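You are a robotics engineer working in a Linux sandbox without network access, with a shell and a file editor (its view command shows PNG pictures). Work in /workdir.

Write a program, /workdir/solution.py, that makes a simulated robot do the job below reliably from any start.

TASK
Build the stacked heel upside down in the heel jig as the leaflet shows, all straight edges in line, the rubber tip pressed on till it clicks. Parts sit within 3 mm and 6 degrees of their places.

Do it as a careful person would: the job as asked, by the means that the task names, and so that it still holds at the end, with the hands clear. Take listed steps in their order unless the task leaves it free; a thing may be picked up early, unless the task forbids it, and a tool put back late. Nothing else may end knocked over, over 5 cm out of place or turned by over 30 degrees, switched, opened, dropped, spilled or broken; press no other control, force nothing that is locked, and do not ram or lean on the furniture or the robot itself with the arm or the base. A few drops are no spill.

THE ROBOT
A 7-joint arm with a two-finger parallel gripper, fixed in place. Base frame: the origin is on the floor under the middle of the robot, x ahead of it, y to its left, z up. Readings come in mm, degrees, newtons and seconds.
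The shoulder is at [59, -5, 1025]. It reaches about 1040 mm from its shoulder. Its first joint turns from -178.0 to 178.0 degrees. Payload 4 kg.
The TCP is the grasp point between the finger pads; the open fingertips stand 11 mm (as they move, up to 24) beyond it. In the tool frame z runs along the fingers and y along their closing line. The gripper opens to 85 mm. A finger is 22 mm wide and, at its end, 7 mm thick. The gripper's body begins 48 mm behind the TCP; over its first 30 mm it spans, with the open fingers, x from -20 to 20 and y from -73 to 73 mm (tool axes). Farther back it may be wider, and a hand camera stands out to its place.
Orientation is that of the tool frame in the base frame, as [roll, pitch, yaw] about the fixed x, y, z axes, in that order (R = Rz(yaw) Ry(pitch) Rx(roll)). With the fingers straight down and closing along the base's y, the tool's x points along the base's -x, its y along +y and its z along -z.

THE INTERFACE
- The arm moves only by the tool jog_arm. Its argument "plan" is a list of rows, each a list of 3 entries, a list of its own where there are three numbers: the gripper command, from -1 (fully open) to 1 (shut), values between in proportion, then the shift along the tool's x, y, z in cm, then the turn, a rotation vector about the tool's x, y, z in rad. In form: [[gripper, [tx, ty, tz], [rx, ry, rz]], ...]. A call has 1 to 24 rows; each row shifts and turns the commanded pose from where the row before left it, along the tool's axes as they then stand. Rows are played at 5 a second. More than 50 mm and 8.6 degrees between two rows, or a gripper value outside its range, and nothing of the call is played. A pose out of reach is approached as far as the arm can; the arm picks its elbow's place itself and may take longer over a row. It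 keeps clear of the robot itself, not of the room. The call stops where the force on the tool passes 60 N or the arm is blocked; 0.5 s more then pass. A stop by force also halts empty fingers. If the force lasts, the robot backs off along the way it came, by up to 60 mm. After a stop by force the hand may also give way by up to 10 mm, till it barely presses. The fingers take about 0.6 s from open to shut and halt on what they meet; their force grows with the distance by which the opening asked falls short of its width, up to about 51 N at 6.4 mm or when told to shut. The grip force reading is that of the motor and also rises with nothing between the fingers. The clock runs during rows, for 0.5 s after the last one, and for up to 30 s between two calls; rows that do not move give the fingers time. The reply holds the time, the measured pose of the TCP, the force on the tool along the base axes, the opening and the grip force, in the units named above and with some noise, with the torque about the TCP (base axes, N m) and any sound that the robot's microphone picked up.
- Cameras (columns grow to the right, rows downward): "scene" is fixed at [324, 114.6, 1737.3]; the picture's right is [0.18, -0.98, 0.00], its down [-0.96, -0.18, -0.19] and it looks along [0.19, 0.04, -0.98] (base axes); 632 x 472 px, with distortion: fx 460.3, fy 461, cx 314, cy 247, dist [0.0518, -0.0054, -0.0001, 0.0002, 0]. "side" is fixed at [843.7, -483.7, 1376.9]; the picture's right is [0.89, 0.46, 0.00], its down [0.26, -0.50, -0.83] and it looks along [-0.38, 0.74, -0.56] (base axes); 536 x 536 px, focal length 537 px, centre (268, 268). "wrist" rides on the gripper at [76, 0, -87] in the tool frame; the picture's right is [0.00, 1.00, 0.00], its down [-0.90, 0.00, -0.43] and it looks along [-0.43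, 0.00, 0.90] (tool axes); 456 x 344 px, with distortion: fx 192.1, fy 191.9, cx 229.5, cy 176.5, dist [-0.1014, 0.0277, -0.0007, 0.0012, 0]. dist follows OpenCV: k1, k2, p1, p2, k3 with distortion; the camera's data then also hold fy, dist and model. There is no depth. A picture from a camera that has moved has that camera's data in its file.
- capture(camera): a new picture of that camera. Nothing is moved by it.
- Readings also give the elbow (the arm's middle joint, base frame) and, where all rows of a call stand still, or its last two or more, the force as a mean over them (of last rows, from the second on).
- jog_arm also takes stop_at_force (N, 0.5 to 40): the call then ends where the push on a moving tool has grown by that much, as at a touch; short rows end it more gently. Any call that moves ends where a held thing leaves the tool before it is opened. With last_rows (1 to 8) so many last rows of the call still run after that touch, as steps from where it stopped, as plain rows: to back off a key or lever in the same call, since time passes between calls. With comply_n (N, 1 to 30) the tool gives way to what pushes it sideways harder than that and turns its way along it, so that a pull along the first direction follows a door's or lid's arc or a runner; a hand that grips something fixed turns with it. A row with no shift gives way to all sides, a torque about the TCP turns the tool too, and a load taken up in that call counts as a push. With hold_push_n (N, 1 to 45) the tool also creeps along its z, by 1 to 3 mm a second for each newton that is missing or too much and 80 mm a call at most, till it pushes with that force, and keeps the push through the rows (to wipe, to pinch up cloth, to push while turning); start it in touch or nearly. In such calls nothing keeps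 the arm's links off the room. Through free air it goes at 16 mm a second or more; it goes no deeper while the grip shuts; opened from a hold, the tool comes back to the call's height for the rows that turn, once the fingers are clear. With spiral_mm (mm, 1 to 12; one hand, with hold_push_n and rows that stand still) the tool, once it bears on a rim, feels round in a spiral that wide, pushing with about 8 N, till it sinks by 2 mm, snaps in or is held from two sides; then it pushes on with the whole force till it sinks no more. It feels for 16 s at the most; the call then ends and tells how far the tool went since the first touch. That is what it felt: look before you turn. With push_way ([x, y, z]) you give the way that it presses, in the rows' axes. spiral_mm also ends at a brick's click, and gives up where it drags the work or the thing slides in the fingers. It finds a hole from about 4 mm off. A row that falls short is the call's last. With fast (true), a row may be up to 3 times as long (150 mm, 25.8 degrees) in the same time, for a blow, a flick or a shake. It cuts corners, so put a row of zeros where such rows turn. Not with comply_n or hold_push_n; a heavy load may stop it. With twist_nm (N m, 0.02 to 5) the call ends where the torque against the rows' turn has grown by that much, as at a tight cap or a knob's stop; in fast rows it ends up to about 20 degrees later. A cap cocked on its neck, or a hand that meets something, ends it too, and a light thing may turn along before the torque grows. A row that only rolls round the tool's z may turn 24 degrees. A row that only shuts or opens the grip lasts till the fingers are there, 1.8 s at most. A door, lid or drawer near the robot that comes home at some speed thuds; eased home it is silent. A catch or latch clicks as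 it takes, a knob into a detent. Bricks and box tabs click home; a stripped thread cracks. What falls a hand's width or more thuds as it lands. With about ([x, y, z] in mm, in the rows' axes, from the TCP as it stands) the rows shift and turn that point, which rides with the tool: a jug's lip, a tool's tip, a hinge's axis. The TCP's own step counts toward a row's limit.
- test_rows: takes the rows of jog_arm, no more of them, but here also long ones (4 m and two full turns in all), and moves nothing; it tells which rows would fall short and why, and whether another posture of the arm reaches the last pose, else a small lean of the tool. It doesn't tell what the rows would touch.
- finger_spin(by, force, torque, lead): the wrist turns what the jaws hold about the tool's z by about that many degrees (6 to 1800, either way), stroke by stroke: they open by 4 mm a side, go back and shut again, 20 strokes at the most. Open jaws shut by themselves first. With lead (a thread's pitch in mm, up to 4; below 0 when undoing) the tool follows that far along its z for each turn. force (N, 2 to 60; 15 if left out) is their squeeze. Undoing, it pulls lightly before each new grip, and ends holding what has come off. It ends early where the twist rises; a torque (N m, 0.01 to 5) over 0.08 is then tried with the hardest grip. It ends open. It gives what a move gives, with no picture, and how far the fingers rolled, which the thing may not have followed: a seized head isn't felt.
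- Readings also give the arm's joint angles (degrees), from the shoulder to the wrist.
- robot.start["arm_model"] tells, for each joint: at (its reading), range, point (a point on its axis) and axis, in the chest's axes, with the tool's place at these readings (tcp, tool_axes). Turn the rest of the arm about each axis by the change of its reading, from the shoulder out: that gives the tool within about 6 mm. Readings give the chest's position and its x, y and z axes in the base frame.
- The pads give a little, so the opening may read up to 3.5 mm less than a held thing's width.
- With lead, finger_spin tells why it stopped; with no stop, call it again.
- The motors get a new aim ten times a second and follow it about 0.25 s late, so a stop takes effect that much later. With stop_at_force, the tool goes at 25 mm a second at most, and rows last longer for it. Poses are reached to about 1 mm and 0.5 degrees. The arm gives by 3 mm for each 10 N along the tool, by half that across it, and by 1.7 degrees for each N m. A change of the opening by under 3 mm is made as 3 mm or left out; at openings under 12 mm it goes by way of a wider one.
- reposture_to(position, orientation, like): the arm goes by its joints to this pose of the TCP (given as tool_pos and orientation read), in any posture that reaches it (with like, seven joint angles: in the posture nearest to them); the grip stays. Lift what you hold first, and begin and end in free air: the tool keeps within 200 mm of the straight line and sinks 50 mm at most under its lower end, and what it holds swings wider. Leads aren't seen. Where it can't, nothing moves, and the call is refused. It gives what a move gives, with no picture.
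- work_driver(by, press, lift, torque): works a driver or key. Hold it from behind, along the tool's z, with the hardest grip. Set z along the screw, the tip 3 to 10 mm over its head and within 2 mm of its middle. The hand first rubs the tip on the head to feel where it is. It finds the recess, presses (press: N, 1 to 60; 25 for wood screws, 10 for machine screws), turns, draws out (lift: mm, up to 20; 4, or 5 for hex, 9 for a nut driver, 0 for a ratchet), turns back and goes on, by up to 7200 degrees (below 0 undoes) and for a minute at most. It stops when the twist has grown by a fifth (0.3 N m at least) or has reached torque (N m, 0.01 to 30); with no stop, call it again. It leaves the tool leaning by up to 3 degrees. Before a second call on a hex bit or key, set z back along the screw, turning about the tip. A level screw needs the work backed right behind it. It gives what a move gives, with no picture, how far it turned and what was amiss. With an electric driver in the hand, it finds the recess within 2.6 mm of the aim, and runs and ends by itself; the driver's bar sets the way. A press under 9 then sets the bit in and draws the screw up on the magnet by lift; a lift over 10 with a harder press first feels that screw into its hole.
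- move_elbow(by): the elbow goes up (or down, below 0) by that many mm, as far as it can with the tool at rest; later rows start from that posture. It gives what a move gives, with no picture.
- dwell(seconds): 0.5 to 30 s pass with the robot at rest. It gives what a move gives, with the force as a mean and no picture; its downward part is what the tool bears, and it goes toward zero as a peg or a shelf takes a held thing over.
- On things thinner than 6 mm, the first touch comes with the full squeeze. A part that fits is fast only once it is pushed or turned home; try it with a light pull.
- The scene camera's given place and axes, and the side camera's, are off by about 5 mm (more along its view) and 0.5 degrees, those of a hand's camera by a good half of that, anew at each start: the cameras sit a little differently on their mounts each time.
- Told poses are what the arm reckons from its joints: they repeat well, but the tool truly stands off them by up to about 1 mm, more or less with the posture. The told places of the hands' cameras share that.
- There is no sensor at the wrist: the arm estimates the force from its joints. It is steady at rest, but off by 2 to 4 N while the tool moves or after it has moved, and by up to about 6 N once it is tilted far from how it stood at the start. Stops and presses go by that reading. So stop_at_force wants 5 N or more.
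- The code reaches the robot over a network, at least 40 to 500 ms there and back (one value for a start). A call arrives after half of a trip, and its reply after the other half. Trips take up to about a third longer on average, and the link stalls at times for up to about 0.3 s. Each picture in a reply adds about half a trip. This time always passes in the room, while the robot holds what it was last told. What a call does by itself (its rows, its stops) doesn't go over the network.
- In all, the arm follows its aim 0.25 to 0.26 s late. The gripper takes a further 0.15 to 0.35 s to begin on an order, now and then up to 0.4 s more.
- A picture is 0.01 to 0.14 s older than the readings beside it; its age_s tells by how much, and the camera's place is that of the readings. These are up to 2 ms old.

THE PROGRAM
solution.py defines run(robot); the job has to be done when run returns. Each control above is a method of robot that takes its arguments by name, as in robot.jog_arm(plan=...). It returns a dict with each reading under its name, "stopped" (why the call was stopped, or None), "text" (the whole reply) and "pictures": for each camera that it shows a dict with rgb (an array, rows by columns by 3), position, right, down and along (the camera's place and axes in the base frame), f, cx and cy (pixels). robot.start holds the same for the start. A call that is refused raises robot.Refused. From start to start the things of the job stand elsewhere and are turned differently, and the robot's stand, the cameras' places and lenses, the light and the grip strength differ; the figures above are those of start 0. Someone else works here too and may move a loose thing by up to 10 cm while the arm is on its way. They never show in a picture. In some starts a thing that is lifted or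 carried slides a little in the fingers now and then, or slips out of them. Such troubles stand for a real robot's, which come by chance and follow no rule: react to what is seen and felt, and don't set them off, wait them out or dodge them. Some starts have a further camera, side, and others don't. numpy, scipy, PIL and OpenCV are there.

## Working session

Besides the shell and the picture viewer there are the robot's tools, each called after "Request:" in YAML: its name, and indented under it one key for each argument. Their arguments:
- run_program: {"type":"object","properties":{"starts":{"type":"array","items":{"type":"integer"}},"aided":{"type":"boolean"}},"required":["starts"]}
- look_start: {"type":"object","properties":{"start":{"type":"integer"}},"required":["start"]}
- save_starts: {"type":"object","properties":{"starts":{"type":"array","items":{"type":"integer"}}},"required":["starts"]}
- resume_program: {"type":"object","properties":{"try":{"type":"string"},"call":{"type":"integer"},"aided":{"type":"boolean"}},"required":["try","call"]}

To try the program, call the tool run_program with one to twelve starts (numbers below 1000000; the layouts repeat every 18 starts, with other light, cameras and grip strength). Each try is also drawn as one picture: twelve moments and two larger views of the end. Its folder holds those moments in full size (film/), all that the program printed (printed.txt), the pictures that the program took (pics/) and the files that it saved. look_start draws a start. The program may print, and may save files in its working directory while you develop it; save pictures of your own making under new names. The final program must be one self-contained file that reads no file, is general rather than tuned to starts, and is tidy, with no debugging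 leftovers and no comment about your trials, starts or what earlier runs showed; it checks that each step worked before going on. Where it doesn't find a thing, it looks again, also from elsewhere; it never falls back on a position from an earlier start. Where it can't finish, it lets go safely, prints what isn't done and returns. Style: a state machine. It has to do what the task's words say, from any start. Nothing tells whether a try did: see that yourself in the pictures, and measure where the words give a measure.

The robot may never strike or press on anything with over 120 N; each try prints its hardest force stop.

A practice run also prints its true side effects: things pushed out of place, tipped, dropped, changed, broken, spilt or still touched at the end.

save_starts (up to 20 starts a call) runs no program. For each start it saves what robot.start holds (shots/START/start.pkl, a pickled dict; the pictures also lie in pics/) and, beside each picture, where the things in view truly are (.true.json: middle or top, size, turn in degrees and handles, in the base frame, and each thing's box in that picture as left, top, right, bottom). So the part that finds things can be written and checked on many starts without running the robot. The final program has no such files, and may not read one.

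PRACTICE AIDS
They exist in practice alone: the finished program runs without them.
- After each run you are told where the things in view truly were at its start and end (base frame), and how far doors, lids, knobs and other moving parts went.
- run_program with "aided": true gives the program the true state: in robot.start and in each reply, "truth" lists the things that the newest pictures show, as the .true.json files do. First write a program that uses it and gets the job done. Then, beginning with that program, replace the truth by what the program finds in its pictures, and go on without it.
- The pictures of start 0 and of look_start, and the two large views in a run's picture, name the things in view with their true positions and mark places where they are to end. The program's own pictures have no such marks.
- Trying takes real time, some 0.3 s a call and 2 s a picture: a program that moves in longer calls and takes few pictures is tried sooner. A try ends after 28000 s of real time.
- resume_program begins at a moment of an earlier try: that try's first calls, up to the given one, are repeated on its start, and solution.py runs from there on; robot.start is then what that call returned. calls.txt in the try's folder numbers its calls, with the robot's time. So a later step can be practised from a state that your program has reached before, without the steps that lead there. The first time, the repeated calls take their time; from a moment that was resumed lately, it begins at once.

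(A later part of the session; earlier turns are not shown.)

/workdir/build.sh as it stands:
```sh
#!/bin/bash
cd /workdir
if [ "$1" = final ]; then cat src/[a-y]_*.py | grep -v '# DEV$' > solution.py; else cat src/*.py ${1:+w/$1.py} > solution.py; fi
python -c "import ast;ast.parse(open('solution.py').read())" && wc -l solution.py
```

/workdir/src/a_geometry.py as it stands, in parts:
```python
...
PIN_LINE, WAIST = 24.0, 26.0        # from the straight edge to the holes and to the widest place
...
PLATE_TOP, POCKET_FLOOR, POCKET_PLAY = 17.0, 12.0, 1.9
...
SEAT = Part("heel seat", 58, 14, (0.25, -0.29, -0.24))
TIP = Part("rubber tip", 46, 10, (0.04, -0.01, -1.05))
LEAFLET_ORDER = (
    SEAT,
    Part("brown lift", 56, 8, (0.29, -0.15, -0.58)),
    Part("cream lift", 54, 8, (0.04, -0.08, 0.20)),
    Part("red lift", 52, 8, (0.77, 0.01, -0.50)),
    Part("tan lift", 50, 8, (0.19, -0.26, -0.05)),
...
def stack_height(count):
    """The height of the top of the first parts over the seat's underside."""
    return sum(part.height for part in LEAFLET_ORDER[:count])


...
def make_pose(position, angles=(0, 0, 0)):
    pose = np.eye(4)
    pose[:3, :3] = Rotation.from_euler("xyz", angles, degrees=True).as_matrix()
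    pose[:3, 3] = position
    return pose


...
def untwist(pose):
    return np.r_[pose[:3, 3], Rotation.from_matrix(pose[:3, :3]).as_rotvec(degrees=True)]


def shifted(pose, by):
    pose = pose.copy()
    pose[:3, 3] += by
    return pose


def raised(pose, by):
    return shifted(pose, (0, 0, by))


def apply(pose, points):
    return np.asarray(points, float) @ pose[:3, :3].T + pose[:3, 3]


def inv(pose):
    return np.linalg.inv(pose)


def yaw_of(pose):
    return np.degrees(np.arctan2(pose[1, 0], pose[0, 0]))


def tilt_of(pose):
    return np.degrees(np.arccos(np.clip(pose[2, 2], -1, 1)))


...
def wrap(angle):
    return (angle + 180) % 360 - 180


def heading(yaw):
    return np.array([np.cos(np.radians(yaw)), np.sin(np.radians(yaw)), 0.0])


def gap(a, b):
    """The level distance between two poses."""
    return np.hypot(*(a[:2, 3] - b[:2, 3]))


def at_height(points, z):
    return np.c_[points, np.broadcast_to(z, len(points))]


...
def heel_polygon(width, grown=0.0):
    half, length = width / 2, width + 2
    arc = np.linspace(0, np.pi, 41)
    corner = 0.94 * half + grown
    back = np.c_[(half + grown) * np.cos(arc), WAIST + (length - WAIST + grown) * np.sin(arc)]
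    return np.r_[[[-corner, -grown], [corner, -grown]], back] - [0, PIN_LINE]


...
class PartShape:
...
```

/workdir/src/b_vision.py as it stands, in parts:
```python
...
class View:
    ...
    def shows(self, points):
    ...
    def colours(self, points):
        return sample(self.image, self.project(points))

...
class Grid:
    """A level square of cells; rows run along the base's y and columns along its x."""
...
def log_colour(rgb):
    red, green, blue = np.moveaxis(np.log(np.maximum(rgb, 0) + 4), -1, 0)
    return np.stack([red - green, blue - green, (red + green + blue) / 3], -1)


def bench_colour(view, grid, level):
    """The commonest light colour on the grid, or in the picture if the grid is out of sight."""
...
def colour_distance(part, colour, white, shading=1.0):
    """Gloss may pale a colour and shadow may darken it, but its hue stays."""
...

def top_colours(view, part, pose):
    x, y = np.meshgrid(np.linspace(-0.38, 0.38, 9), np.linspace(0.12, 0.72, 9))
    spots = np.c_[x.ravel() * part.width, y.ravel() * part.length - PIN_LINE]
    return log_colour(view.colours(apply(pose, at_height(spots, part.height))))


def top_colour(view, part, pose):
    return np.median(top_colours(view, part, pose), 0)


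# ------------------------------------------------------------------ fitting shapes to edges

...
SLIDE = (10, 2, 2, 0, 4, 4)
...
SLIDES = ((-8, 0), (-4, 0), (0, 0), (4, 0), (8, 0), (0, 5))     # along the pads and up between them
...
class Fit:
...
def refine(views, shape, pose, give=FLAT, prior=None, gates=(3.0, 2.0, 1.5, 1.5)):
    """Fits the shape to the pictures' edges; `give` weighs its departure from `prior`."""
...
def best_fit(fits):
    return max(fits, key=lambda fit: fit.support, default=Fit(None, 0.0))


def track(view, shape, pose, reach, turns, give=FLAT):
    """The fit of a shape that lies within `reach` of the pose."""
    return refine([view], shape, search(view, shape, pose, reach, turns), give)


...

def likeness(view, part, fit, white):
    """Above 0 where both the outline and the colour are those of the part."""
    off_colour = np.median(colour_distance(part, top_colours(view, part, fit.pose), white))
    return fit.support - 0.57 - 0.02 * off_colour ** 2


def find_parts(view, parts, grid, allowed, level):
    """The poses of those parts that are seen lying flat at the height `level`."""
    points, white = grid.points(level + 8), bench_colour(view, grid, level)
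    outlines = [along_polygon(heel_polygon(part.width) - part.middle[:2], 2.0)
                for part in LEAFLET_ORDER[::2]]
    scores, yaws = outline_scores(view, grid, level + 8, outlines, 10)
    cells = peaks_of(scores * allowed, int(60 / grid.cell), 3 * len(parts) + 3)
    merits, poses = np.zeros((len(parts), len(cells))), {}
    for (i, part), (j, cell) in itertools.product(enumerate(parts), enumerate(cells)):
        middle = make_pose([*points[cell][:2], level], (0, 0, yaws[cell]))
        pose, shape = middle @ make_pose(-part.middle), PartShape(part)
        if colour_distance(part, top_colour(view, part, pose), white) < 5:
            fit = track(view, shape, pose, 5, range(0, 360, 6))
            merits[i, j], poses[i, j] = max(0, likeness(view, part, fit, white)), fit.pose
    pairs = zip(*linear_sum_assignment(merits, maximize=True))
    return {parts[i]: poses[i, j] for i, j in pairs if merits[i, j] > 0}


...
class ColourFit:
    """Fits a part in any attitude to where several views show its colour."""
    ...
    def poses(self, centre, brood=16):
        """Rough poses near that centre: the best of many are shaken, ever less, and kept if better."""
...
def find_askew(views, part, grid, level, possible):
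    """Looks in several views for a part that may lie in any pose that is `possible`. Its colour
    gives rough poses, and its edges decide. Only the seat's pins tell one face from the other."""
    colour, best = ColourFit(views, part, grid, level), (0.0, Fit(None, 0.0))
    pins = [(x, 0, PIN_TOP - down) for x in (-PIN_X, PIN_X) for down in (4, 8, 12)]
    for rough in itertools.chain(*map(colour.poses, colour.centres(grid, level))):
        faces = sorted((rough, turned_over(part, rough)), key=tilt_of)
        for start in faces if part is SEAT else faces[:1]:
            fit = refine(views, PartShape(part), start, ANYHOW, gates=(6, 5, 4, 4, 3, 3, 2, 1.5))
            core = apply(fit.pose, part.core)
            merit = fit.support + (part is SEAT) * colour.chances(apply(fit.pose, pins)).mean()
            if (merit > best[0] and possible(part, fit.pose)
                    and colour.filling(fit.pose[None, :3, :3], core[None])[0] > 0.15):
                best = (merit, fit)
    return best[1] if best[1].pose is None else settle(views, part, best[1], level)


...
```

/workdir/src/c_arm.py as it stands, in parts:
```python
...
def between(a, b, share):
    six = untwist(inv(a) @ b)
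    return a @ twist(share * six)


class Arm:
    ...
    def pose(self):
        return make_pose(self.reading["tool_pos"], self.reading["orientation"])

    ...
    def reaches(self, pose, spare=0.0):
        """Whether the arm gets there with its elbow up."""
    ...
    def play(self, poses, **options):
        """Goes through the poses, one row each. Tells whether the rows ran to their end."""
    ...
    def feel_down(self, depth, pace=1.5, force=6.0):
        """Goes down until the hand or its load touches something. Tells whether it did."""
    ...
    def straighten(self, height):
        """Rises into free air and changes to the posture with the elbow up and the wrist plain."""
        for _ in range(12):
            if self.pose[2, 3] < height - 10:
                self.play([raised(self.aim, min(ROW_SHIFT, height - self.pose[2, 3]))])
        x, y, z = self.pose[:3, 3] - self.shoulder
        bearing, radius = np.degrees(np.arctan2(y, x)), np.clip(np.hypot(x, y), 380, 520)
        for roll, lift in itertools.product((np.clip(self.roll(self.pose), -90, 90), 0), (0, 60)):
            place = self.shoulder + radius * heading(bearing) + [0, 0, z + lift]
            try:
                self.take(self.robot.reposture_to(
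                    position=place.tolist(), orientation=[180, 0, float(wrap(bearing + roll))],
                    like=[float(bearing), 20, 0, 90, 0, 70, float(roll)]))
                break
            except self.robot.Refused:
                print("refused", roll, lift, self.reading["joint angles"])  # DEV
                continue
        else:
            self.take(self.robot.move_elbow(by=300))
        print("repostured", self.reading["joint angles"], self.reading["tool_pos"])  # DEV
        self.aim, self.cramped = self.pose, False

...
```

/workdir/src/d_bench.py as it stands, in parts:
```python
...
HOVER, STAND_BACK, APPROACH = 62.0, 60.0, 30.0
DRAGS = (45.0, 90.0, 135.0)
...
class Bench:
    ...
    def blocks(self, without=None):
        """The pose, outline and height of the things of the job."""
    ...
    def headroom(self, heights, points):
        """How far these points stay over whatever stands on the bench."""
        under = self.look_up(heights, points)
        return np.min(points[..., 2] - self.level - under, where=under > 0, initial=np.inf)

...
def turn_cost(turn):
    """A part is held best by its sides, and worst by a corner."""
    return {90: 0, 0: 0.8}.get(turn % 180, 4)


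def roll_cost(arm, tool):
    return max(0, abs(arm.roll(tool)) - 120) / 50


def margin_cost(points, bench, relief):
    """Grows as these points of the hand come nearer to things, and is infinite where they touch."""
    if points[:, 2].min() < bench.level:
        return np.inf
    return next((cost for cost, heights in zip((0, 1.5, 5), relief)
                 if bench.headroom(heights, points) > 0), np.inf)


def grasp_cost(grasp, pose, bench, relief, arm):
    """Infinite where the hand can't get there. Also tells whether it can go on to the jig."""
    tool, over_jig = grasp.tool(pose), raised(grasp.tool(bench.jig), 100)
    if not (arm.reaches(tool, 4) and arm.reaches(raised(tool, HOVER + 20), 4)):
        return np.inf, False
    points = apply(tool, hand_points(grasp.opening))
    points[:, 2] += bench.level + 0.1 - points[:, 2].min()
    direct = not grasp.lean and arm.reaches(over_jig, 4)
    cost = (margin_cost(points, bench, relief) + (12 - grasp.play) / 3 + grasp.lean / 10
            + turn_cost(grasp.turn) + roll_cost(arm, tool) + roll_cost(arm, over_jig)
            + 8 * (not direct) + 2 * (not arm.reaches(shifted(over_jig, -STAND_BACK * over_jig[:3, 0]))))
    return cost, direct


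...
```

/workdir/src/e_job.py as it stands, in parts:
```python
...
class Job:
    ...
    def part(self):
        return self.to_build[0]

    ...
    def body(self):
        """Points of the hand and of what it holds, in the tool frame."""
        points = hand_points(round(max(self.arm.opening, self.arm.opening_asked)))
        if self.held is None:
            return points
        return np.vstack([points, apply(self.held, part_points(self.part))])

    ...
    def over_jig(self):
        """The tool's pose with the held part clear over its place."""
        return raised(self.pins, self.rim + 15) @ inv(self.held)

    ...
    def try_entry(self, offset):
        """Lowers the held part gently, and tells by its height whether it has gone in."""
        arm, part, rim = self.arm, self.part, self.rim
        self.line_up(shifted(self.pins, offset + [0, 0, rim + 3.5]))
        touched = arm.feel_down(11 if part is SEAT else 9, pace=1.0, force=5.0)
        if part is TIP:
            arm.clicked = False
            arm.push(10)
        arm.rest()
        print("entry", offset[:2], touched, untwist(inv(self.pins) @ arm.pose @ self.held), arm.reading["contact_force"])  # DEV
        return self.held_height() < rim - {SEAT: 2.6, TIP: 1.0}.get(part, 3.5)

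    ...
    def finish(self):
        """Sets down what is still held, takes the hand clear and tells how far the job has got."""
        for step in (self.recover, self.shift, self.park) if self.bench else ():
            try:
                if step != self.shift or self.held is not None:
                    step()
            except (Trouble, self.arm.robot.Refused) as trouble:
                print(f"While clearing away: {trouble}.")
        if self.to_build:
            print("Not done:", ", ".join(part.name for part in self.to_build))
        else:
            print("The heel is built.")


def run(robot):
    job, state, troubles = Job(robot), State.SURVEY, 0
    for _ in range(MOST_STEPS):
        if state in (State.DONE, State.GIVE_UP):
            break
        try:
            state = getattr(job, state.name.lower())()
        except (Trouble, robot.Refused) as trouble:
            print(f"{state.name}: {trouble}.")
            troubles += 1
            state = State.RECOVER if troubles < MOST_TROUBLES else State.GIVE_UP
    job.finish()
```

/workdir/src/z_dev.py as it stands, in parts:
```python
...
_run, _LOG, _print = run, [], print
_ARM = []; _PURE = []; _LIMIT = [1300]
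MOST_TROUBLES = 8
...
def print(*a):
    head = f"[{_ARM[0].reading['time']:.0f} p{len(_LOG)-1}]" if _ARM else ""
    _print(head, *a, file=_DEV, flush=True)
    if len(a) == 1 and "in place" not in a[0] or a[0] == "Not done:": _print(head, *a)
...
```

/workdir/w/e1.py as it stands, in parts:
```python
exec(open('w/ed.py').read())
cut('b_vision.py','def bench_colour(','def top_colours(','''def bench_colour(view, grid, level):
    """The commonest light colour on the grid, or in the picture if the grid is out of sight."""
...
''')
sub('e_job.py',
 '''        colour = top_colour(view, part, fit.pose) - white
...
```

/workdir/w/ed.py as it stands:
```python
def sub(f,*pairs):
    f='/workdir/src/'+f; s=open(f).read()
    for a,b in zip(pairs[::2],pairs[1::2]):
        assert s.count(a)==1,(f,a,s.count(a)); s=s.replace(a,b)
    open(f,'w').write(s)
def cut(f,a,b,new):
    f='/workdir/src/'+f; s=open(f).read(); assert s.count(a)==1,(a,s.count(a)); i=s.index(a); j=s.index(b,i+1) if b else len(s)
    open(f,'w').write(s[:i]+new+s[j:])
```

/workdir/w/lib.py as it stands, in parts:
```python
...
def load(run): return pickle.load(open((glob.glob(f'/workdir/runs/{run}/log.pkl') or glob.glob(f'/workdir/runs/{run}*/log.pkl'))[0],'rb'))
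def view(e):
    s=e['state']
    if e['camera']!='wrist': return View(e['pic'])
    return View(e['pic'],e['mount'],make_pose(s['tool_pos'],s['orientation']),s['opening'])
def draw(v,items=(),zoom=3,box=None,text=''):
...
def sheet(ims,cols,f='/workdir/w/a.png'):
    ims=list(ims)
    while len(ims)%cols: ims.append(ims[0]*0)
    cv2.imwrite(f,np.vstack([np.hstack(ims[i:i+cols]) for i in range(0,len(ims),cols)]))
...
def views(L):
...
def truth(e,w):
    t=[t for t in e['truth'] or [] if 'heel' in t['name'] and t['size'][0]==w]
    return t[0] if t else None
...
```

View /workdir/w/a.png

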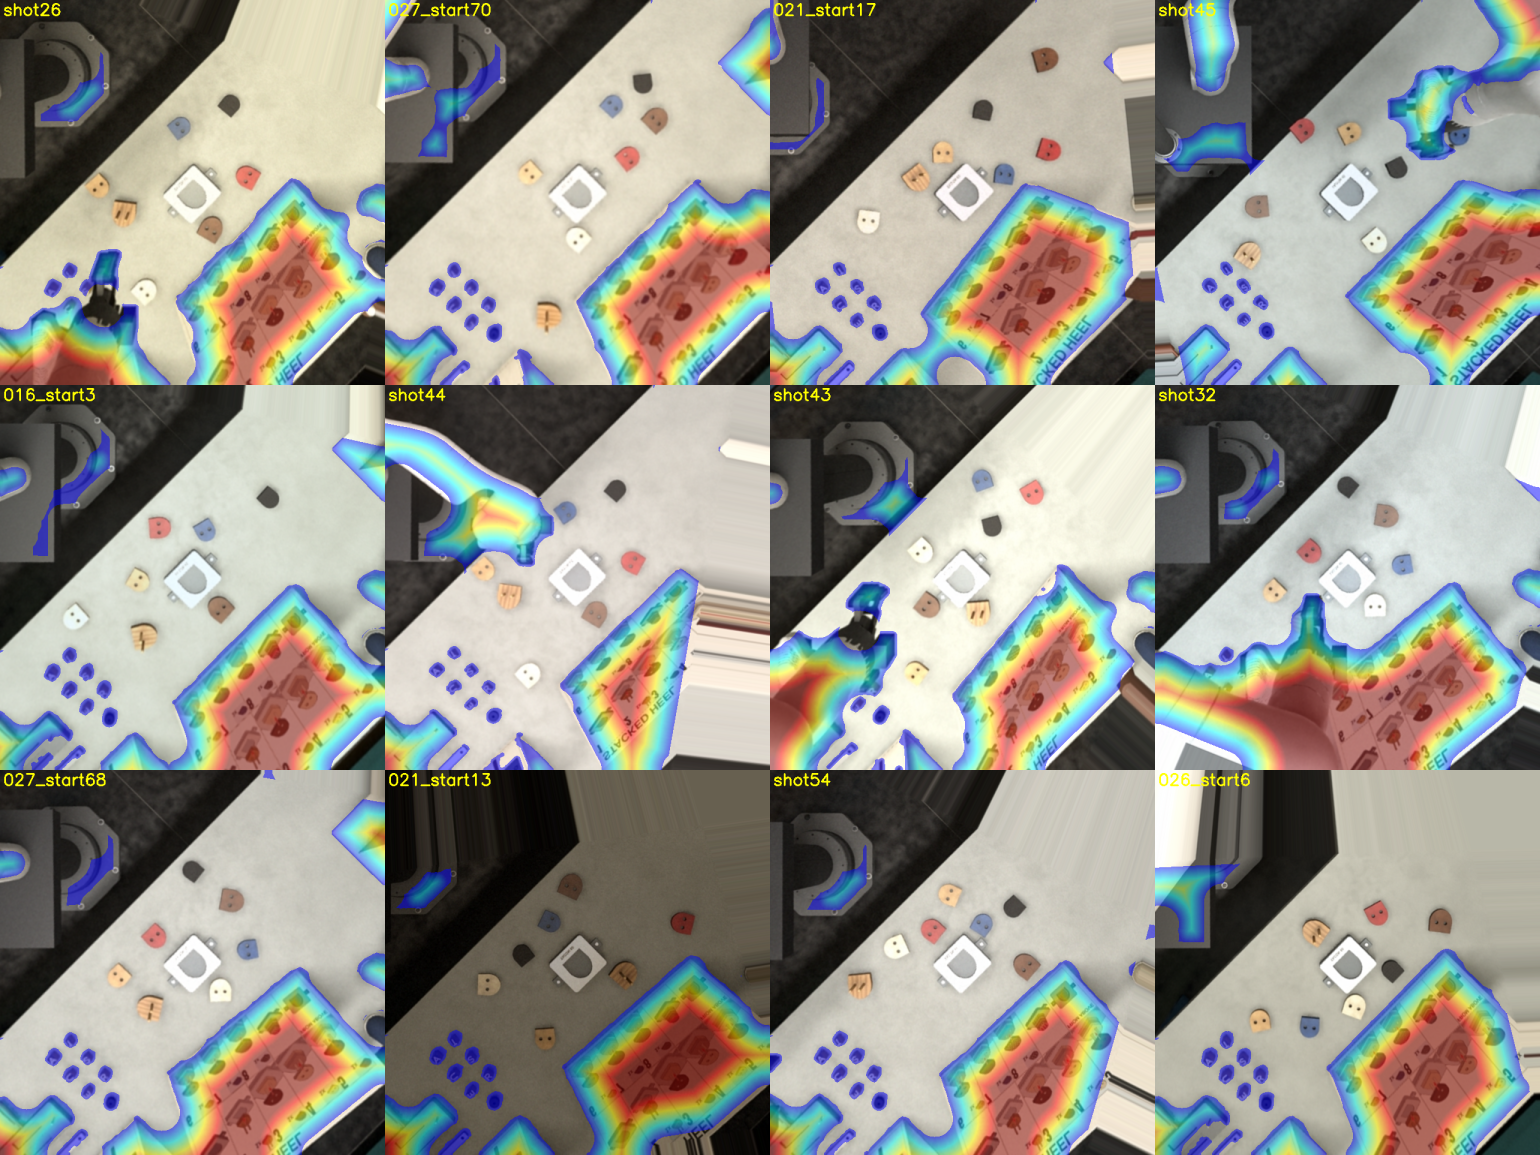

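```bash
cd /workdir && cat > w/t21.py <<'EOF'
exec(open('w/lib.py').read())
R={p:[] for p in LEAFLET_ORDER}
for f in sorted(glob.glob('runs/027_start*')):
    L=load(f.split('/')[1]); V=views(L)
    for i,e in enumerate(L):
        if e['tag']!='locate': continue
        p=LEAFLET_ORDER[e['built']]; q=e['loose'].get(p.width); t=truth(e,p.width)
        if q is None or t is None or np.hypot(*(apply(q,p.middle)[:2]-t['centre'][:2]))>20: continue
        v=V(i); white=bench_colour(v,Grid(q[:3,3],150,4),e['level'])
        fit=track(v,PartShape(p),q,12,range(-8,9,4)); lk=likeness(v,p,fit,white)
        d1=np.median(colour_distance(p,top_colours(v,p,fit.pose),white)); d0=colour_distance(p,top_colour(v,p,fit.pose),white)
        R[p].append((fit.support,lk,d0,d1))
        if lk<0.15: print(f,i,p.name,np.array([fit.support,lk,d0,d1]),top_colour(v,p,fit.pose)-white,white,untwist(inv(q)@fit.pose))
for p,r in R.items(): print(p.name,len(r),np.median(r,0),np.min(r,0)[:2],np.max(r,0)[2:])
EOF
python w/t21.py
```

```text
runs/027_start61 8 heel seat [0.8  0.09 2.56 2.6 ] [ 0.33 -0.42 -0.72] [-0.01 -0.04  5.15] [ 0.32 -1.02  0.    0.    0.   -1.47]
runs/027_start62 8 heel seat [0.81 0.1  2.47 2.58] [ 0.32 -0.42 -0.68] [-0.05 -0.04  5.16] [-0.78 -1.48  0.    0.    0.   -1.56]
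runs/027_start63 23 cream lift [0.88 0.13 2.56 2.94] [ 0.11 -0.15 -0.27] [ 0.02 -0.06  5.15] [0.35 0.37 0.   0.   0.   0.02]
runs/027_start64 8 heel seat [0.81 0.11 2.47 2.58] [ 0.32 -0.41 -0.75] [ 0.04 -0.07  5.12] [0.49 0.17 0.   0.   0.   2.44]
runs/027_start64 27 cream lift [0.92 0.14 3.12 3.23] [ 0.11 -0.15 -0.46] [ 0.04 -0.08  4.96] [-0.43  0.05  0.    0.    0.   -0.32]
runs/027_start65 8 heel seat [0.85 0.11 2.76 2.88] [ 0.32 -0.42 -0.82] [ 0.01 -0.07  4.97] [ 0.5   1.49  0.    0.    0.   -0.  ]
runs/027_start67 8 heel seat [0.78 0.13 1.68 2.03] [ 0.29 -0.34 -0.67] [ 0.04 -0.07  5.17] [ 0.59 -0.22  0.    0.    0.    0.46]
runs/027_start67 11 heel seat [0.75 0.13 1.2  1.63] [ 0.27 -0.29 -0.55] [ 0.04 -0.07  5.12] [-1.04 -1.68  0.    0.    0.    1.29]
heel seat 14 [0.82 0.16 1.99 2.14] [0.75 0.09] [2.76 2.88]
brown lift 13 [0.96 0.3  1.62 1.79] [0.88 0.17] [3.29 3.34]
cream lift 12 [0.92 0.26 1.93 2.03] [0.83 0.13] [3.12 3.23]
red lift 16 [0.96 0.26 2.14 2.39] [0.88 0.18] [3.06 3.18]
tan lift 11 [0.93 0.28 1.7  1.78] [0.87 0.23] [2.51 2.58]
blue lift 13 [0.96 0.25 2.19 2.23] [0.83 0.22] [2.67 2.74]
rubber tip 13 [0.96 0.37 0.9  1.16] [0.95 0.28] [2.38 2.38]
```

```bash
cd /workdir && grep -n -B6 -A12 "not where" runs/027_start60/dev.txt | cut -c1-200; cat > w/t22.py <<'EOF'
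exec(open('w/lib.py').read())
L=load('027_start60'); V=views(L); ims=[]
for i in range(44,min(53,len(L))):
    e=L[i]; q=e['loose'].get(46); print(i,e['tag'],e['camera'],e['built'],None if q is None else untwist(q),truth(e,46))
i=46; e=L[i]; v=V(i); q=e['loose'][46]; white=bench_colour(v,Grid(q[:3,3],150,4),e['level'])
fit=track(v,PartShape(TIP),q,12,range(-8,9,4)); print(fit.support,likeness(v,TIP,fit,white),top_colour(v,TIP,fit.pose)-white,white)
sheet([draw(v,[(PartShape(TIP),q),(PartShape(TIP),fit.pose)],2)],1)
EOF
python w/t22.py
```

```text
88-[327 p44] line [-0.03  0.87 -0.27  0.43  0.18  0.22]
89-[332 p44] entry [0. 0.] False [ 0.59 -0.12 52.81 -0.11  0.04 -0.32] [0.6, 0.2, 1.3]
90-[334 p44] down [ 0.66 -0.15 46.01 -0.01  0.04 -0.32] home 46 [0.3, -1.4, 7.3]
91-[340 p45] top [ 0.41  0.58 -0.07] 0.89 [-0.16  0.34 -0.58] 0.7 blue lift
92-[340 p45] pins [-0.07  1.23 -0.07] 0.89 [-0.1   0.69 -0.07]
93-[340 p45] The blue lift is in place.
94:[346 p46] LOCATE: the rubber tip is not where it was seen.
95-[368 p50] search [618.53 271.64 739.46] 0.99 [618.82 273.26 739.46   0.     0.   134.29]
96-[379 p51] holes 1.02 17
97-[380 p51] grasp 90 0 12 True
98-[387 p51] ground True 0.18
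99-[389 p52] pre [-0.47  0.05 -0.32  0.3  -0.1   0.12]
100-[394 p53] shut 44.0 46.0 [-0.55 -0.04  0.    0.    0.   -0.28] 0.73
101-[404 p54] held [ 0.91 -0.22  0.01 -1.09 -0.01 -0.52] 0.91
102-[404 p54] top [-0.07  0.69 -0.11] 0.9 [-0.15  0.34 -0.6 ] 0.8 blue lift
103-[404 p54] pins [-0.23  1.24 -0.18] 0.89 [-0.21  0.69 -0.17]
104-[407 p55] held [ 0.92 -0.25 -0.01  1.74  0.01 -0.08] 0.89
105-[407 p55] line [-0.54  0.54  0.42  3.15 -0.05  0.61]
106-[410 p56] held [ 0.98 -0.27 -0.01  2.03  0.02 -0.2 ] 0.85
44 line_up wrist 5 [396.27  76.35 739.46   0.     0.   129.56] {'name': 'rubber heel tip', 'centre': [619.0, 272.0, 745.0], 'size': [46.0, 48.0, 10.0], 'yaw': 134.0, 'tilt': 0, 'foot_top_z': [740.0, 750.0]}
45 verify wrist 5 [396.27  76.35 739.46   0.     0.   129.56] {'name': 'rubber heel tip', 'centre': [619.0, 272.0, 745.0], 'size': [46.0, 48.0, 10.0], 'yaw': 134.0, 'tilt': 0, 'foot_top_z': [740.0, 750.0]}
46 locate wrist 6 [396.27  76.35 739.46   0.     0.   129.56] {'name': 'rubber heel tip', 'centre': [619.0, 272.0, 745.0], 'size': [46.0, 48.0, 10.0], 'yaw': 134.0, 'tilt': 0, 'foot_top_z': [740.0, 750.0]}
47 survey scene 6 None {'name': 'rubber heel tip', 'centre': [619.0, 272.0, 745.0], 'size': [46.0, 48.0, 10.0], 'yaw': 134.0, 'tilt': 0, 'foot_top_z': [740.0, 750.0]}
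48 look_around wrist 6 [618.53 271.64 739.46   0.     0.   133.27] {'name': 'rubber heel tip', 'centre': [619.0, 272.0, 745.0], 'size': [46.0, 48.0, 10.0], 'yaw': 134.0, 'tilt': 0, 'foot_top_z': [740.0, 750.0]}
49 look_around wrist 6 [618.53 271.64 739.46   0.     0.   133.27] {'name': 'rubber heel tip', 'centre': [619.0, 272.0, 745.0], 'size': [46.0, 48.0, 10.0], 'yaw': 134.0, 'tilt': 0, 'foot_top_z': [740.0, 750.0]}
50 look_around wrist 6 [618.53 271.64 739.46   0.     0.   133.27] {'name': 'rubber heel tip', 'centre': [619.0, 272.0, 745.0], 'size': [46.0, 48.0, 10.0], 'yaw': 134.0, 'tilt': 0, 'foot_top_z': [740.0, 750.0]}
51 locate wrist 6 [618.82 273.26 739.46   0.     0.   134.29] {'name': 'rubber heel tip', 'centre': [619.0, 272.0, 745.0], 'size': [46.0, 48.0, 10.0], 'yaw': 134.0, 'tilt': 0, 'foot_top_z': [740.0, 750.0]}
52 pick wrist 6 [619.05 273.15 739.46   0.     0.   134.27] {'name': 'rubber heel tip', 'centre': [619.0, 272.0, 745.0], 'size': [46.0, 48.0, 10.0], 'yaw': 134.0, 'tilt': 0, 'foot_top_z': [740.0, 750.0]}
0.0 -1.5313869338288981 [ 0.   -0.02 -0.23] [-0.02 -0.06  5.07]
```

View /workdir/w/a.png

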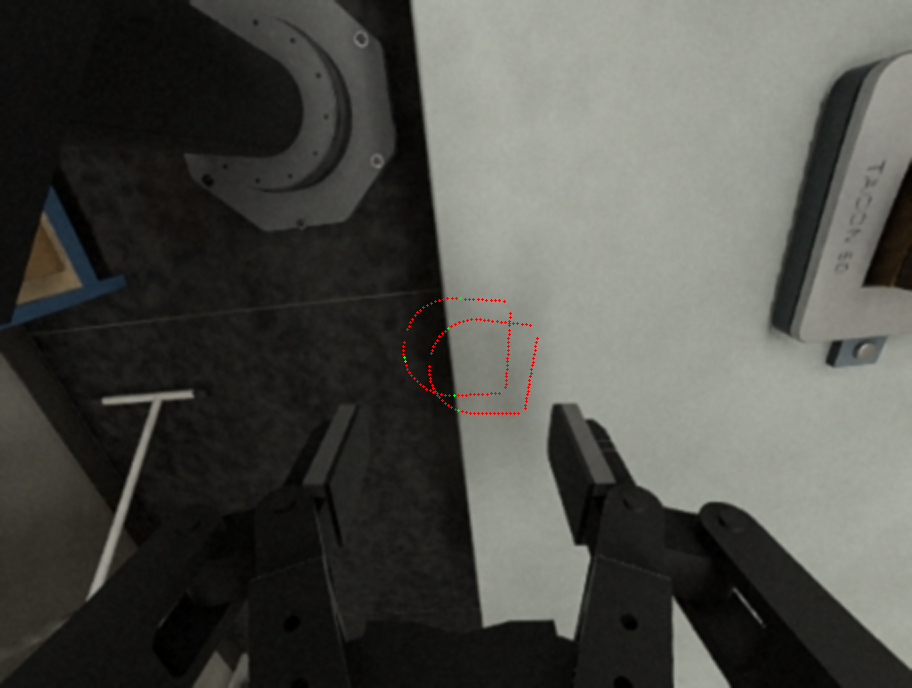

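```bash
cd /workdir && cat > w/t22.py <<'EOF'
exec(open('w/lib.py').read())
L=load('027_start60'); V=views(L); last=None
for i,e in enumerate(L[:47]):
    q=(e['loose'] or {}).get(46)
    if q is not None and (last is None or gap(q,last)>20):
        print(i,L[i-1]['tag'],e['built'],q[:2,3]); last=q; k=i-1
v=V(k); e=L[k]; white=bench_colour(v,Grid(last[:3,3],150,4),e['level']); fit=refine([v],PartShape(TIP),last)
print(fit.support,likeness(v,TIP,fit,white),top_colour(v,TIP,fit.pose)-white)
sheet([draw(v,[(PartShape(TIP),last)],2)],1)
EOF
python w/t22.py
```

```text
1 survey 0 [625.24 267.91]
9 locate 0 [396.27  76.35]
0.8125 0.16597715611418534 [ 0.02 -0.02 -1.25]
```

View /workdir/w/a.png

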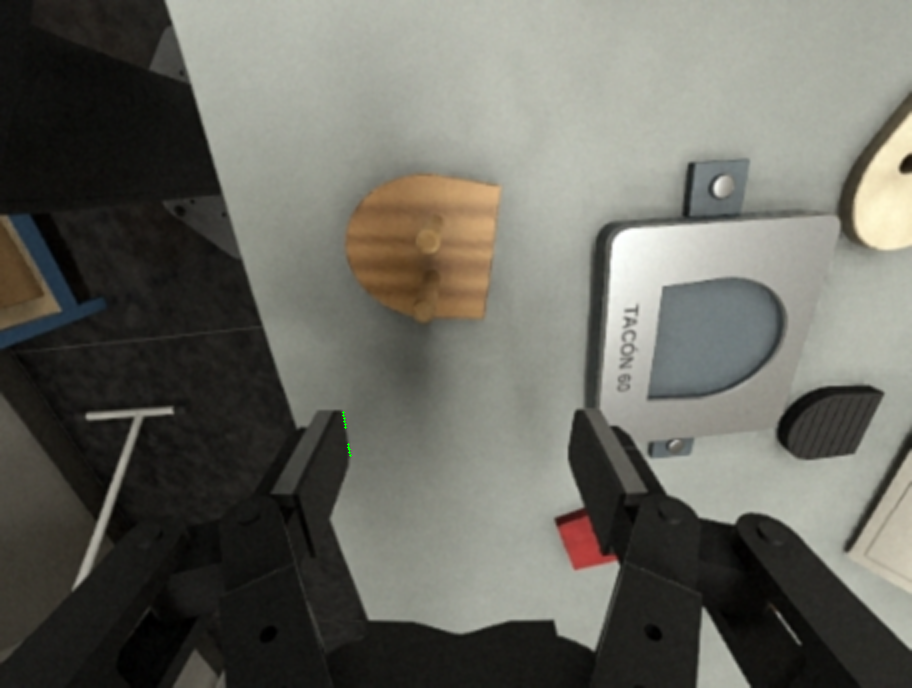

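```bash
cd /workdir && cat > w/e2.py <<'EOF'
exec(open('w/ed.py').read())
cut('b_vision.py','def top_colours(','# ------------------------------------------------------------------ fitting shapes','''def top_spots(part, pose):
    x, y = np.meshgrid(np.linspace(-0.38, 0.38, 9), np.linspace(0.12, 0.72, 9))
    spots = np.c_[x.ravel() * part.width, y.ravel() * part.length - PIN_LINE]
    return apply(pose, at_height(spots, part.height))


def top_colour(view, part, pose):
    return np.median(log_colour(view.colours(top_spots(part, pose))), 0)


''')
cut('b_vision.py','def likeness(','def find_parts(','''def likeness(view, part, fit, white):
    """Above 0 where most of the part is in sight, and both its outline and its colour are right."""
    spots = top_spots(part, fit.pose)
    off_colour = colour_distance(part, log_colour(view.colours(spots)), white)
    return fit.support - 0.57 - 0.02 * np.median(np.where(view.shows(spots), off_colour, 9)) ** 2


''')
sub('e_job.py','''        except (Trouble, robot.Refused) as trouble:
            print(f"{state.name}: {trouble}.")
''','''        except Exception as trouble:        # a refused call or a failed fit also gets a fresh look
            print(f"{state.name}: {trouble}.")
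            if not isinstance(trouble, Trouble): import traceback; print("EXC", traceback.format_exc())  # DEV
''','''            except (Trouble, self.arm.robot.Refused) as trouble:
''','''            except Exception as trouble:
''')
sub('c_arm.py','''                print("refused", roll, lift, self.reading["joint angles"])  # DEV
                continue
''','''                print("refused", roll, lift, self.reading["joint angles"])  # DEV
                continue
''')
EOF
python w/e2.py; python w/t22.py; grep -n -B12 -A22 "down \[.* 5[0-9]\.[0-9]* " runs/027_start71/dev.txt | sed -n 1,70p | cut -c1-200
```

```text
1 survey 0 [625.24 267.91]
9 locate 0 [396.27  76.35]
0.8125 -1.3775 [ 0.02 -0.02 -1.25]
123-[476 p57] line [-0.33 -0.79  0.4  -0.1   0.19  0.07]
124-[482 p57] entry [-1.26  1.28] True [-1.65  0.58 55.44 -0.11 -0.01  0.03] [1.1, 0.2, 0.8]
125-[486 p58] held [-2.82  0.1   5.97  0.    0.2  -0.1 ] 0.84
126-[486 p58] top [-0.89 -0.23 -0.19] 0.88 [ 0.22 -0.27 -0.28] 1.0 tan lift
127-[486 p58] pins [-0.76  1.   -0.21] 0.78 [-0.17  1.08 -0.23]
128-[490 p59] held [ 1.54  0.11  0.01 -0.   -0.58  0.18] 0.85
129-[490 p59] line [ 3.37 -0.95 -6.79  0.12 -0.78  0.08]
130-[494 p60] held [ 1.53  0.43  0.02 -0.01 -1.86 -0.13] 0.81
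131-[494 p60] line [ 1.12  0.57 -1.72  0.09 -1.58 -0.19]
132-[497 p61] held [ 1.57  0.38  0.03 -0.01 -2.04 -0.62] 0.83
133-[497 p61] line [ 0.19 -0.33  0.29 -0.03 -0.17 -0.25]
134-[503 p61] entry [-0.64 -0.63] False [ 0.49 -0.37 53.54 -0.01 -0.44 -0.27] [1.0, 1.1, 2.8]
135:[505 p61] down [ 0.71  0.27 53.54  0.19 -0.64 -0.38] home 46 [0.6, 1.0, 2.1]
136:[507 p61] down [ 1.34  0.45 53.24  0.09 -0.64 -0.47] home 46 [0.9, 0.4, 1.8]
137:[509 p61] down [ 0.93  0.66 53.04  0.09 -0.84 -0.07] home 46 [-1.7, -2.0, 14.4]
138-[513 p62] held [ 1.62  0.31  0.03 -0.01 -2.4  -0.28] 0.83
139-[513 p62] line [-0.41 -1.11  0.42  0.09 -0.09  0.37]
140-[519 p62] entry [0.64 0.64] False [-0.    1.61 53.15 -0.01 -0.3  -0.13] [2.5, 0.2, 2.5]
141:[521 p62] down [ 0.1   2.04 53.15 -0.01 -0.2  -0.13] home 46 [2.2, 0.2, 1.8]
142:[523 p62] down [ 0.39  2.29 53.14  0.29 -0.61 -0.24] home 46 [2.1, 0.4, 1.3]
143:[525 p62] down [ 0.96  2.96 52.84  0.19 -0.6  -0.04] home 46 [-0.4, -1.7, 15.1]
144-[529 p63] held [ 2.42  1.12  1.94 -0.01 -1.69 -1.38] 0.56
145-[529 p63] top [-0.63  0.55  0.61] 0.81 [ 0.22 -0.27 -0.27] 1.0 tan lift
146-[529 p63] pins [-0.49  1.45 -0.15] 0.67 [-0.03  1.31 -0.18]
147-[534 p64] held [ 2.52  0.68  1.9  -0.01 -1.91 -1.35] 0.53
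148-[534 p64] line [ 0.11 -1.35 -0.13  0.06 -0.22 -0.22]
149-[537 p65] held [ 2.66  0.83  1.62 -0.01 -2.34 -1.2 ] 0.46
150-[537 p65] PLACE: the part no longer lies in the fingers as it was gripped.
151-[546 p65] set [452.5, 272.5, 762.1] [20.7, 46.8, -20.4, 98.6, 21.1, 39.0, 83.0] stopped in row 9: the force on the tool changed by as much as was asked; the commanded pose now lies on the row's li
152-[558 p66] grasp 90 0 12 True
153-[565 p66] ground True 0.26
154-[567 p67] pre [ 0.33  0.33 -0.07 -0.1  -0.1  -0.03]
155-[573 p68] shut 47.9 48.0 [-0.81  0.02  0.    0.    0.    0.14] 0.92
156-[578 p69] held [-0.02  0.05 -0.   -0.03 -0.    0.01] 0.9
157-[578 p69] top [-0.33  0.02  0.14] 0.91 [ 0.21 -0.26 -0.23] 0.7 tan lift
158-[578 p69] pins [-0.1   1.7  -0.15] 0.81 [-0.09  1.17 -0.15]
159-[583 p70] held [-0.07  0.04  0.   -0.04 -0.    0.13] 0.9
160-[583 p70] line [-0.04 -0.32  0.09 -0.21 -0.03  0.18]
161-[589 p70] entry [0. 0.] False [-0.01  0.38 52.66  0.33 -0.16  0.16] [1.1, 0.1, 1.1]
162-[591 p70] down [ 0.16  0.73 46.36  0.33 -0.06  0.16] home 46 [0.1, 0.1, 7.4]
163-[598 p71] top [-0.    0.01  0.07] 0.91 [-0.15  0.34 -0.53] 0.7 blue lift
164-[598 p71] pins [0.18 1.37 0.11] 0.89 [0.15 0.86 0.08]
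165-[598 p71] The blue lift is in place.
```

```bash
cd /workdir && for f in src/[a-y]_*.py; do grep -v '# DEV$' $f | awk -v f=$f 'length>100{print f": "length": "$0}'; done; ./build.sh final; cat > w/unused.py <<'EOF'
import ast,collections,re
src=open('/workdir/solution.py').read(); t=ast.parse(src)
words=collections.Counter(re.findall(r'\w+',src))
for n in ast.walk(t):
    if isinstance(n,(ast.FunctionDef,ast.ClassDef)) and words[n.name]<2: print('unused def',n.name)
    if isinstance(n,ast.FunctionDef):
        st={x.id for x in ast.walk(n) if isinstance(x,ast.Name) and isinstance(x.ctx,ast.Store)}|{a.arg for a in n.args.args}
        ld={x.id for x in ast.walk(n) if isinstance(x,ast.Name) and isinstance(x.ctx,ast.Load)}
        u=st-ld-{'_','self'}
        if u: print(n.name,u)
for n in t.body:
    if isinstance(n,ast.Assign):
        for x in ast.walk(n):
            if isinstance(x,ast.Name) and isinstance(x.ctx,ast.Store) and words[x.id]<2: print('unused const',x.id)
    if isinstance(n,(ast.Import,ast.ImportFrom)):
        for a in n.names:
            if words[a.asname or a.name]<2: print('unused import',a.name)
attrs=collections.Counter((x.attr,type(x.ctx).__name__) for x in ast.walk(t) if isinstance(x,ast.Attribute))
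for (a,c) in list(attrs):
    if c=='Store' and not attrs[(a,'Load')]: print('attr never read',a)
EOF
python w/unused.py
```

```text
src/a_geometry.py: 105:         return np.c_[apply(self.gripped, rows[:, :3]), rows[:, 3:6] @ self.gripped[:3, :3].T, rows[:, 6]]
src/b_vision.py: 101:     return np.maximum(2 * across - total, 0) ** 2 / (total + 1e-6) / (total + 8 * np.sqrt(total) + 8)
src/b_vision.py: 108:         other = best_fit(refine([view], shape, prior @ make_pose((along, 0, -up)), SLIDE, raised(prior, up))
src/b_vision.py: 103:                                 for grown in (-2.5, 3) for z in (-grown / 2, part.height + grown / 2)])
src/b_vision.py: 103:         """Rough poses near that centre: the best of many are shaken, ever less, and kept if better."""
src/b_vision.py: 102:     guess = make_pose([*np.mean([pose[:2, 3] for pose in poses], 0), level], (0, 0, yaw_of(poses[0])))
src/c_arm.py: 101:         self.play([between(start, target, (row + 1) / rows) for row in range(rows)], stop_at_force=6)
src/c_arm.py: 103:         """Whether the elbow is down or the wrist is turned over: some places are then out of reach."""
src/d_bench.py: 109:             blocks.append((self.jig, heel_polygon(SEAT.width), POCKET_FLOOR + stack_height(len(self.built))))
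src/d_bench.py: 102:         """Whether the part would there be out of the others' places and have something to rest on."""
src/d_bench.py: 105:             + 8 * (not direct) + 2 * (not arm.reaches(shifted(over_jig, -STAND_BACK * over_jig[:3, 0]))))
src/d_bench.py: 125:         base = (turn_cost(turn) + (180 - tilt_of(tool) + abs(against) + 2 * abs(slant - against)) / 15 + roll_cost(arm, tool)
src/d_bench.py: 101:     ways = sorted((length * heading(yaw) for length in DRAGS for yaw in range(0, 360, 30)), key=cost)
src/d_bench.py: 102:         if all(arm.reaches(each, 4) for each in path) and margin_cost(points, bench, relief) < np.inf:
src/e_job.py: 101:         """The height over the pocket's floor at which the next part meets the pocket or the pins."""
src/e_job.py: 104:         in_place = gap(fit.pose, self.bench.jig) < 4 and abs(wrap(yaw_of(fit.pose) - yaw_of(guess))) < 6
src/e_job.py: 105:                 target = raised(target, max(0, 15 - bench.headroom(heights, apply(target, self.body()))))
src/e_job.py: 109:         print("The rubber tip is pressed on." if arm.clicked else "The rubber tip is down, without a click.")
src/e_job.py: 119:             fit = find_askew(views, part, Grid(place, 120, 2), bench.level, bench.could_lie) if views else best_fit([])
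src/e_job.py: 103:         if grasp is None:                   # then it is first moved as it lies, to where there is room
1846 solution.py
edges {'focal'}
edges {'focal'}
try_entry {'touched'}
unused def calibrate
unused def locate
unused def pick
unused def verify
unused def press
unused def retrieve
unused def drag
```

```bash
cd /workdir && cat > w/e3.py <<'EOF'
exec(open('w/ed.py').read())
sub('a_geometry.py','''        return np.c_[apply(self.gripped, rows[:, :3]), rows[:, 3:6] @ self.gripped[:3, :3].T, rows[:, 6]]
''','''        tangents = rows[:, 3:6] @ self.gripped[:3, :3].T
        return np.c_[apply(self.gripped, rows[:, :3]), tangents, rows[:, 6]]
''')
sub('b_vision.py','''    return np.maximum(2 * across - total, 0) ** 2 / (total + 1e-6) / (total + 8 * np.sqrt(total) + 8)
''','''    excess = np.maximum(2 * across - total, 0)
    return excess ** 2 / (total + 1e-6) / (total + 8 * np.sqrt(total) + 8)
''','''        other = best_fit(refine([view], shape, prior @ make_pose((along, 0, -up)), SLIDE, raised(prior, up))
                         for along, up in SLIDES)
''','''        starts = [(prior @ make_pose((along, 0, -up)), raised(prior, up)) for along, up in SLIDES]
        other = best_fit(refine([view], shape, start, SLIDE, near) for start, near in starts)
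''','''                                for grown in (-2.5, 3) for z in (-grown / 2, part.height + grown / 2)])
''','''                                for grown in (-2.5, 3)
                                for z in (-grown / 2, part.height + grown / 2)])
''','Rough poses near that centre: the best of many are shaken, ever less, and kept if better.','Rough poses near the centre: the best of many are shaken, ever less, to better them.',
'''    guess = make_pose([*np.mean([pose[:2, 3] for pose in poses], 0), level], (0, 0, yaw_of(poses[0])))
''','''    middle = np.mean([pose[:2, 3] for pose in poses], 0)
    guess = make_pose([*middle, level], (0, 0, yaw_of(poses[0])))
''','''    colour, best = ColourFit(views, part, grid, level), (0.0, Fit(None, 0.0))
''','''    if not views:
        return best_fit([])
    colour, best = ColourFit(views, part, grid, level), (0.0, best_fit([]))
''')
sub('c_arm.py','''        self.play([between(start, target, (row + 1) / rows) for row in range(rows)], stop_at_force=6)
''','''        path = [between(start, target, (row + 1) / rows) for row in range(rows)]
        self.play(path, stop_at_force=6)
''','Whether the elbow is down or the wrist is turned over: some places are then out of reach.','Whether the elbow is down or the wrist turned over, which puts places out of reach.')
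sub('d_bench.py','''            blocks.append((self.jig, heel_polygon(SEAT.width), POCKET_FLOOR + stack_height(len(self.built))))
''','''            top = POCKET_FLOOR + stack_height(len(self.built))
            blocks.append((self.jig, heel_polygon(SEAT.width), top))
''',"Whether the part would there be out of the others' places and have something to rest on.","Whether the part would be out of the others' places and have something to rest on.",
'''    cost = (margin_cost(points, bench, relief) + (12 - grasp.play) / 3 + grasp.lean / 10
''','''    stands_back = arm.reaches(shifted(over_jig, -STAND_BACK * over_jig[:3, 0]))
    cost = (margin_cost(points, bench, relief) + (12 - grasp.play) / 3 + grasp.lean / 10
''','2 * (not arm.reaches(shifted(over_jig, -STAND_BACK * over_jig[:3, 0]))))','2 * (not stands_back))',
'''        base = (turn_cost(turn) + (180 - tilt_of(tool) + abs(against) + 2 * abs(slant - against)) / 15 + roll_cost(arm, tool)
                + 6 * sum(np.abs(untwist(inv(each) @ tool)).max() < 20 for each in failed))
''','''        leaning = 180 - tilt_of(tool) + abs(against) + 2 * abs(slant - against)
        repeats = sum(np.abs(untwist(inv(each) @ tool)).max() < 20 for each in failed)
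        base = turn_cost(turn) + leaning / 15 + roll_cost(arm, tool) + 6 * repeats
''','''    ways = sorted((length * heading(yaw) for length in DRAGS for yaw in range(0, 360, 30)), key=cost)
''','''    ways = [length * heading(yaw) for length in DRAGS for yaw in range(0, 360, 30)]
    ways.sort(key=cost)
''','''        if all(arm.reaches(each, 4) for each in path) and margin_cost(points, bench, relief) < np.inf:
''','''        if (all(arm.reaches(each, 4) for each in path)
                and margin_cost(points, bench, relief) < np.inf):
''')
sub('e_job.py',"The height over the pocket's floor at which the next part meets the pocket or the pins.","How high over the pocket's floor the next part meets the pocket's rim or the pins.",
'''        in_place = gap(fit.pose, self.bench.jig) < 4 and abs(wrap(yaw_of(fit.pose) - yaw_of(guess))) < 6
''','''        turn = wrap(yaw_of(fit.pose) - yaw_of(guess))
        in_place = gap(fit.pose, self.bench.jig) < 4 and abs(turn) < 6
''','''                target = raised(target, max(0, 15 - bench.headroom(heights, apply(target, self.body()))))
''','''                headroom = bench.headroom(heights, apply(target, self.body()))
                target = raised(target, max(0, 15 - headroom))
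''','''        print("The rubber tip is pressed on." if arm.clicked else "The rubber tip is down, without a click.")
''','''        print("The rubber tip is down" + (" and has clicked." if arm.clicked else ", unheard."))
''',''', bench.could_lie) if views else best_fit([])''',''', bench.could_lie)''',
'''        if grasp is None:                   # then it is first moved as it lies, to where there is room
''','''        if grasp is None:               # then it is first moved as it lies, to where there is room
''','''        touched = arm.feel_down(11 if part is SEAT else 9, pace=1.0, force=5.0)
''','''        arm.feel_down(11 if part is SEAT else 9, pace=1.0, force=5.0)
''','offset[:2], touched,','offset[:2],')
sub('e_job.py','''        print("The rubber tip is down" + (" and has clicked." if arm.clicked else ", unheard."))
''','''        print("The rubber tip has clicked home." if arm.clicked
              else "The rubber tip is down, but no click was heard.")
''')
EOF
python w/e3.py; ./build.sh final; awk 'length>100' solution.py; python w/unused.py; grep -n "DEV\|truth\|open(" solution.py; python -c "import solution"
```

```text
1861 solution.py
edges {'focal'}
edges {'focal'}
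unused def calibrate
unused def locate
unused def pick
unused def verify
unused def press
unused def retrieve
unused def drag
```

```bash
cd /workdir && sed -i 's/_LIMIT = \[1300\]/_LIMIT = [2600]/; /^MOST_TROUBLES = 8/d' src/z_dev.py && ./build.sh
```

```text
1946 solution.py
```

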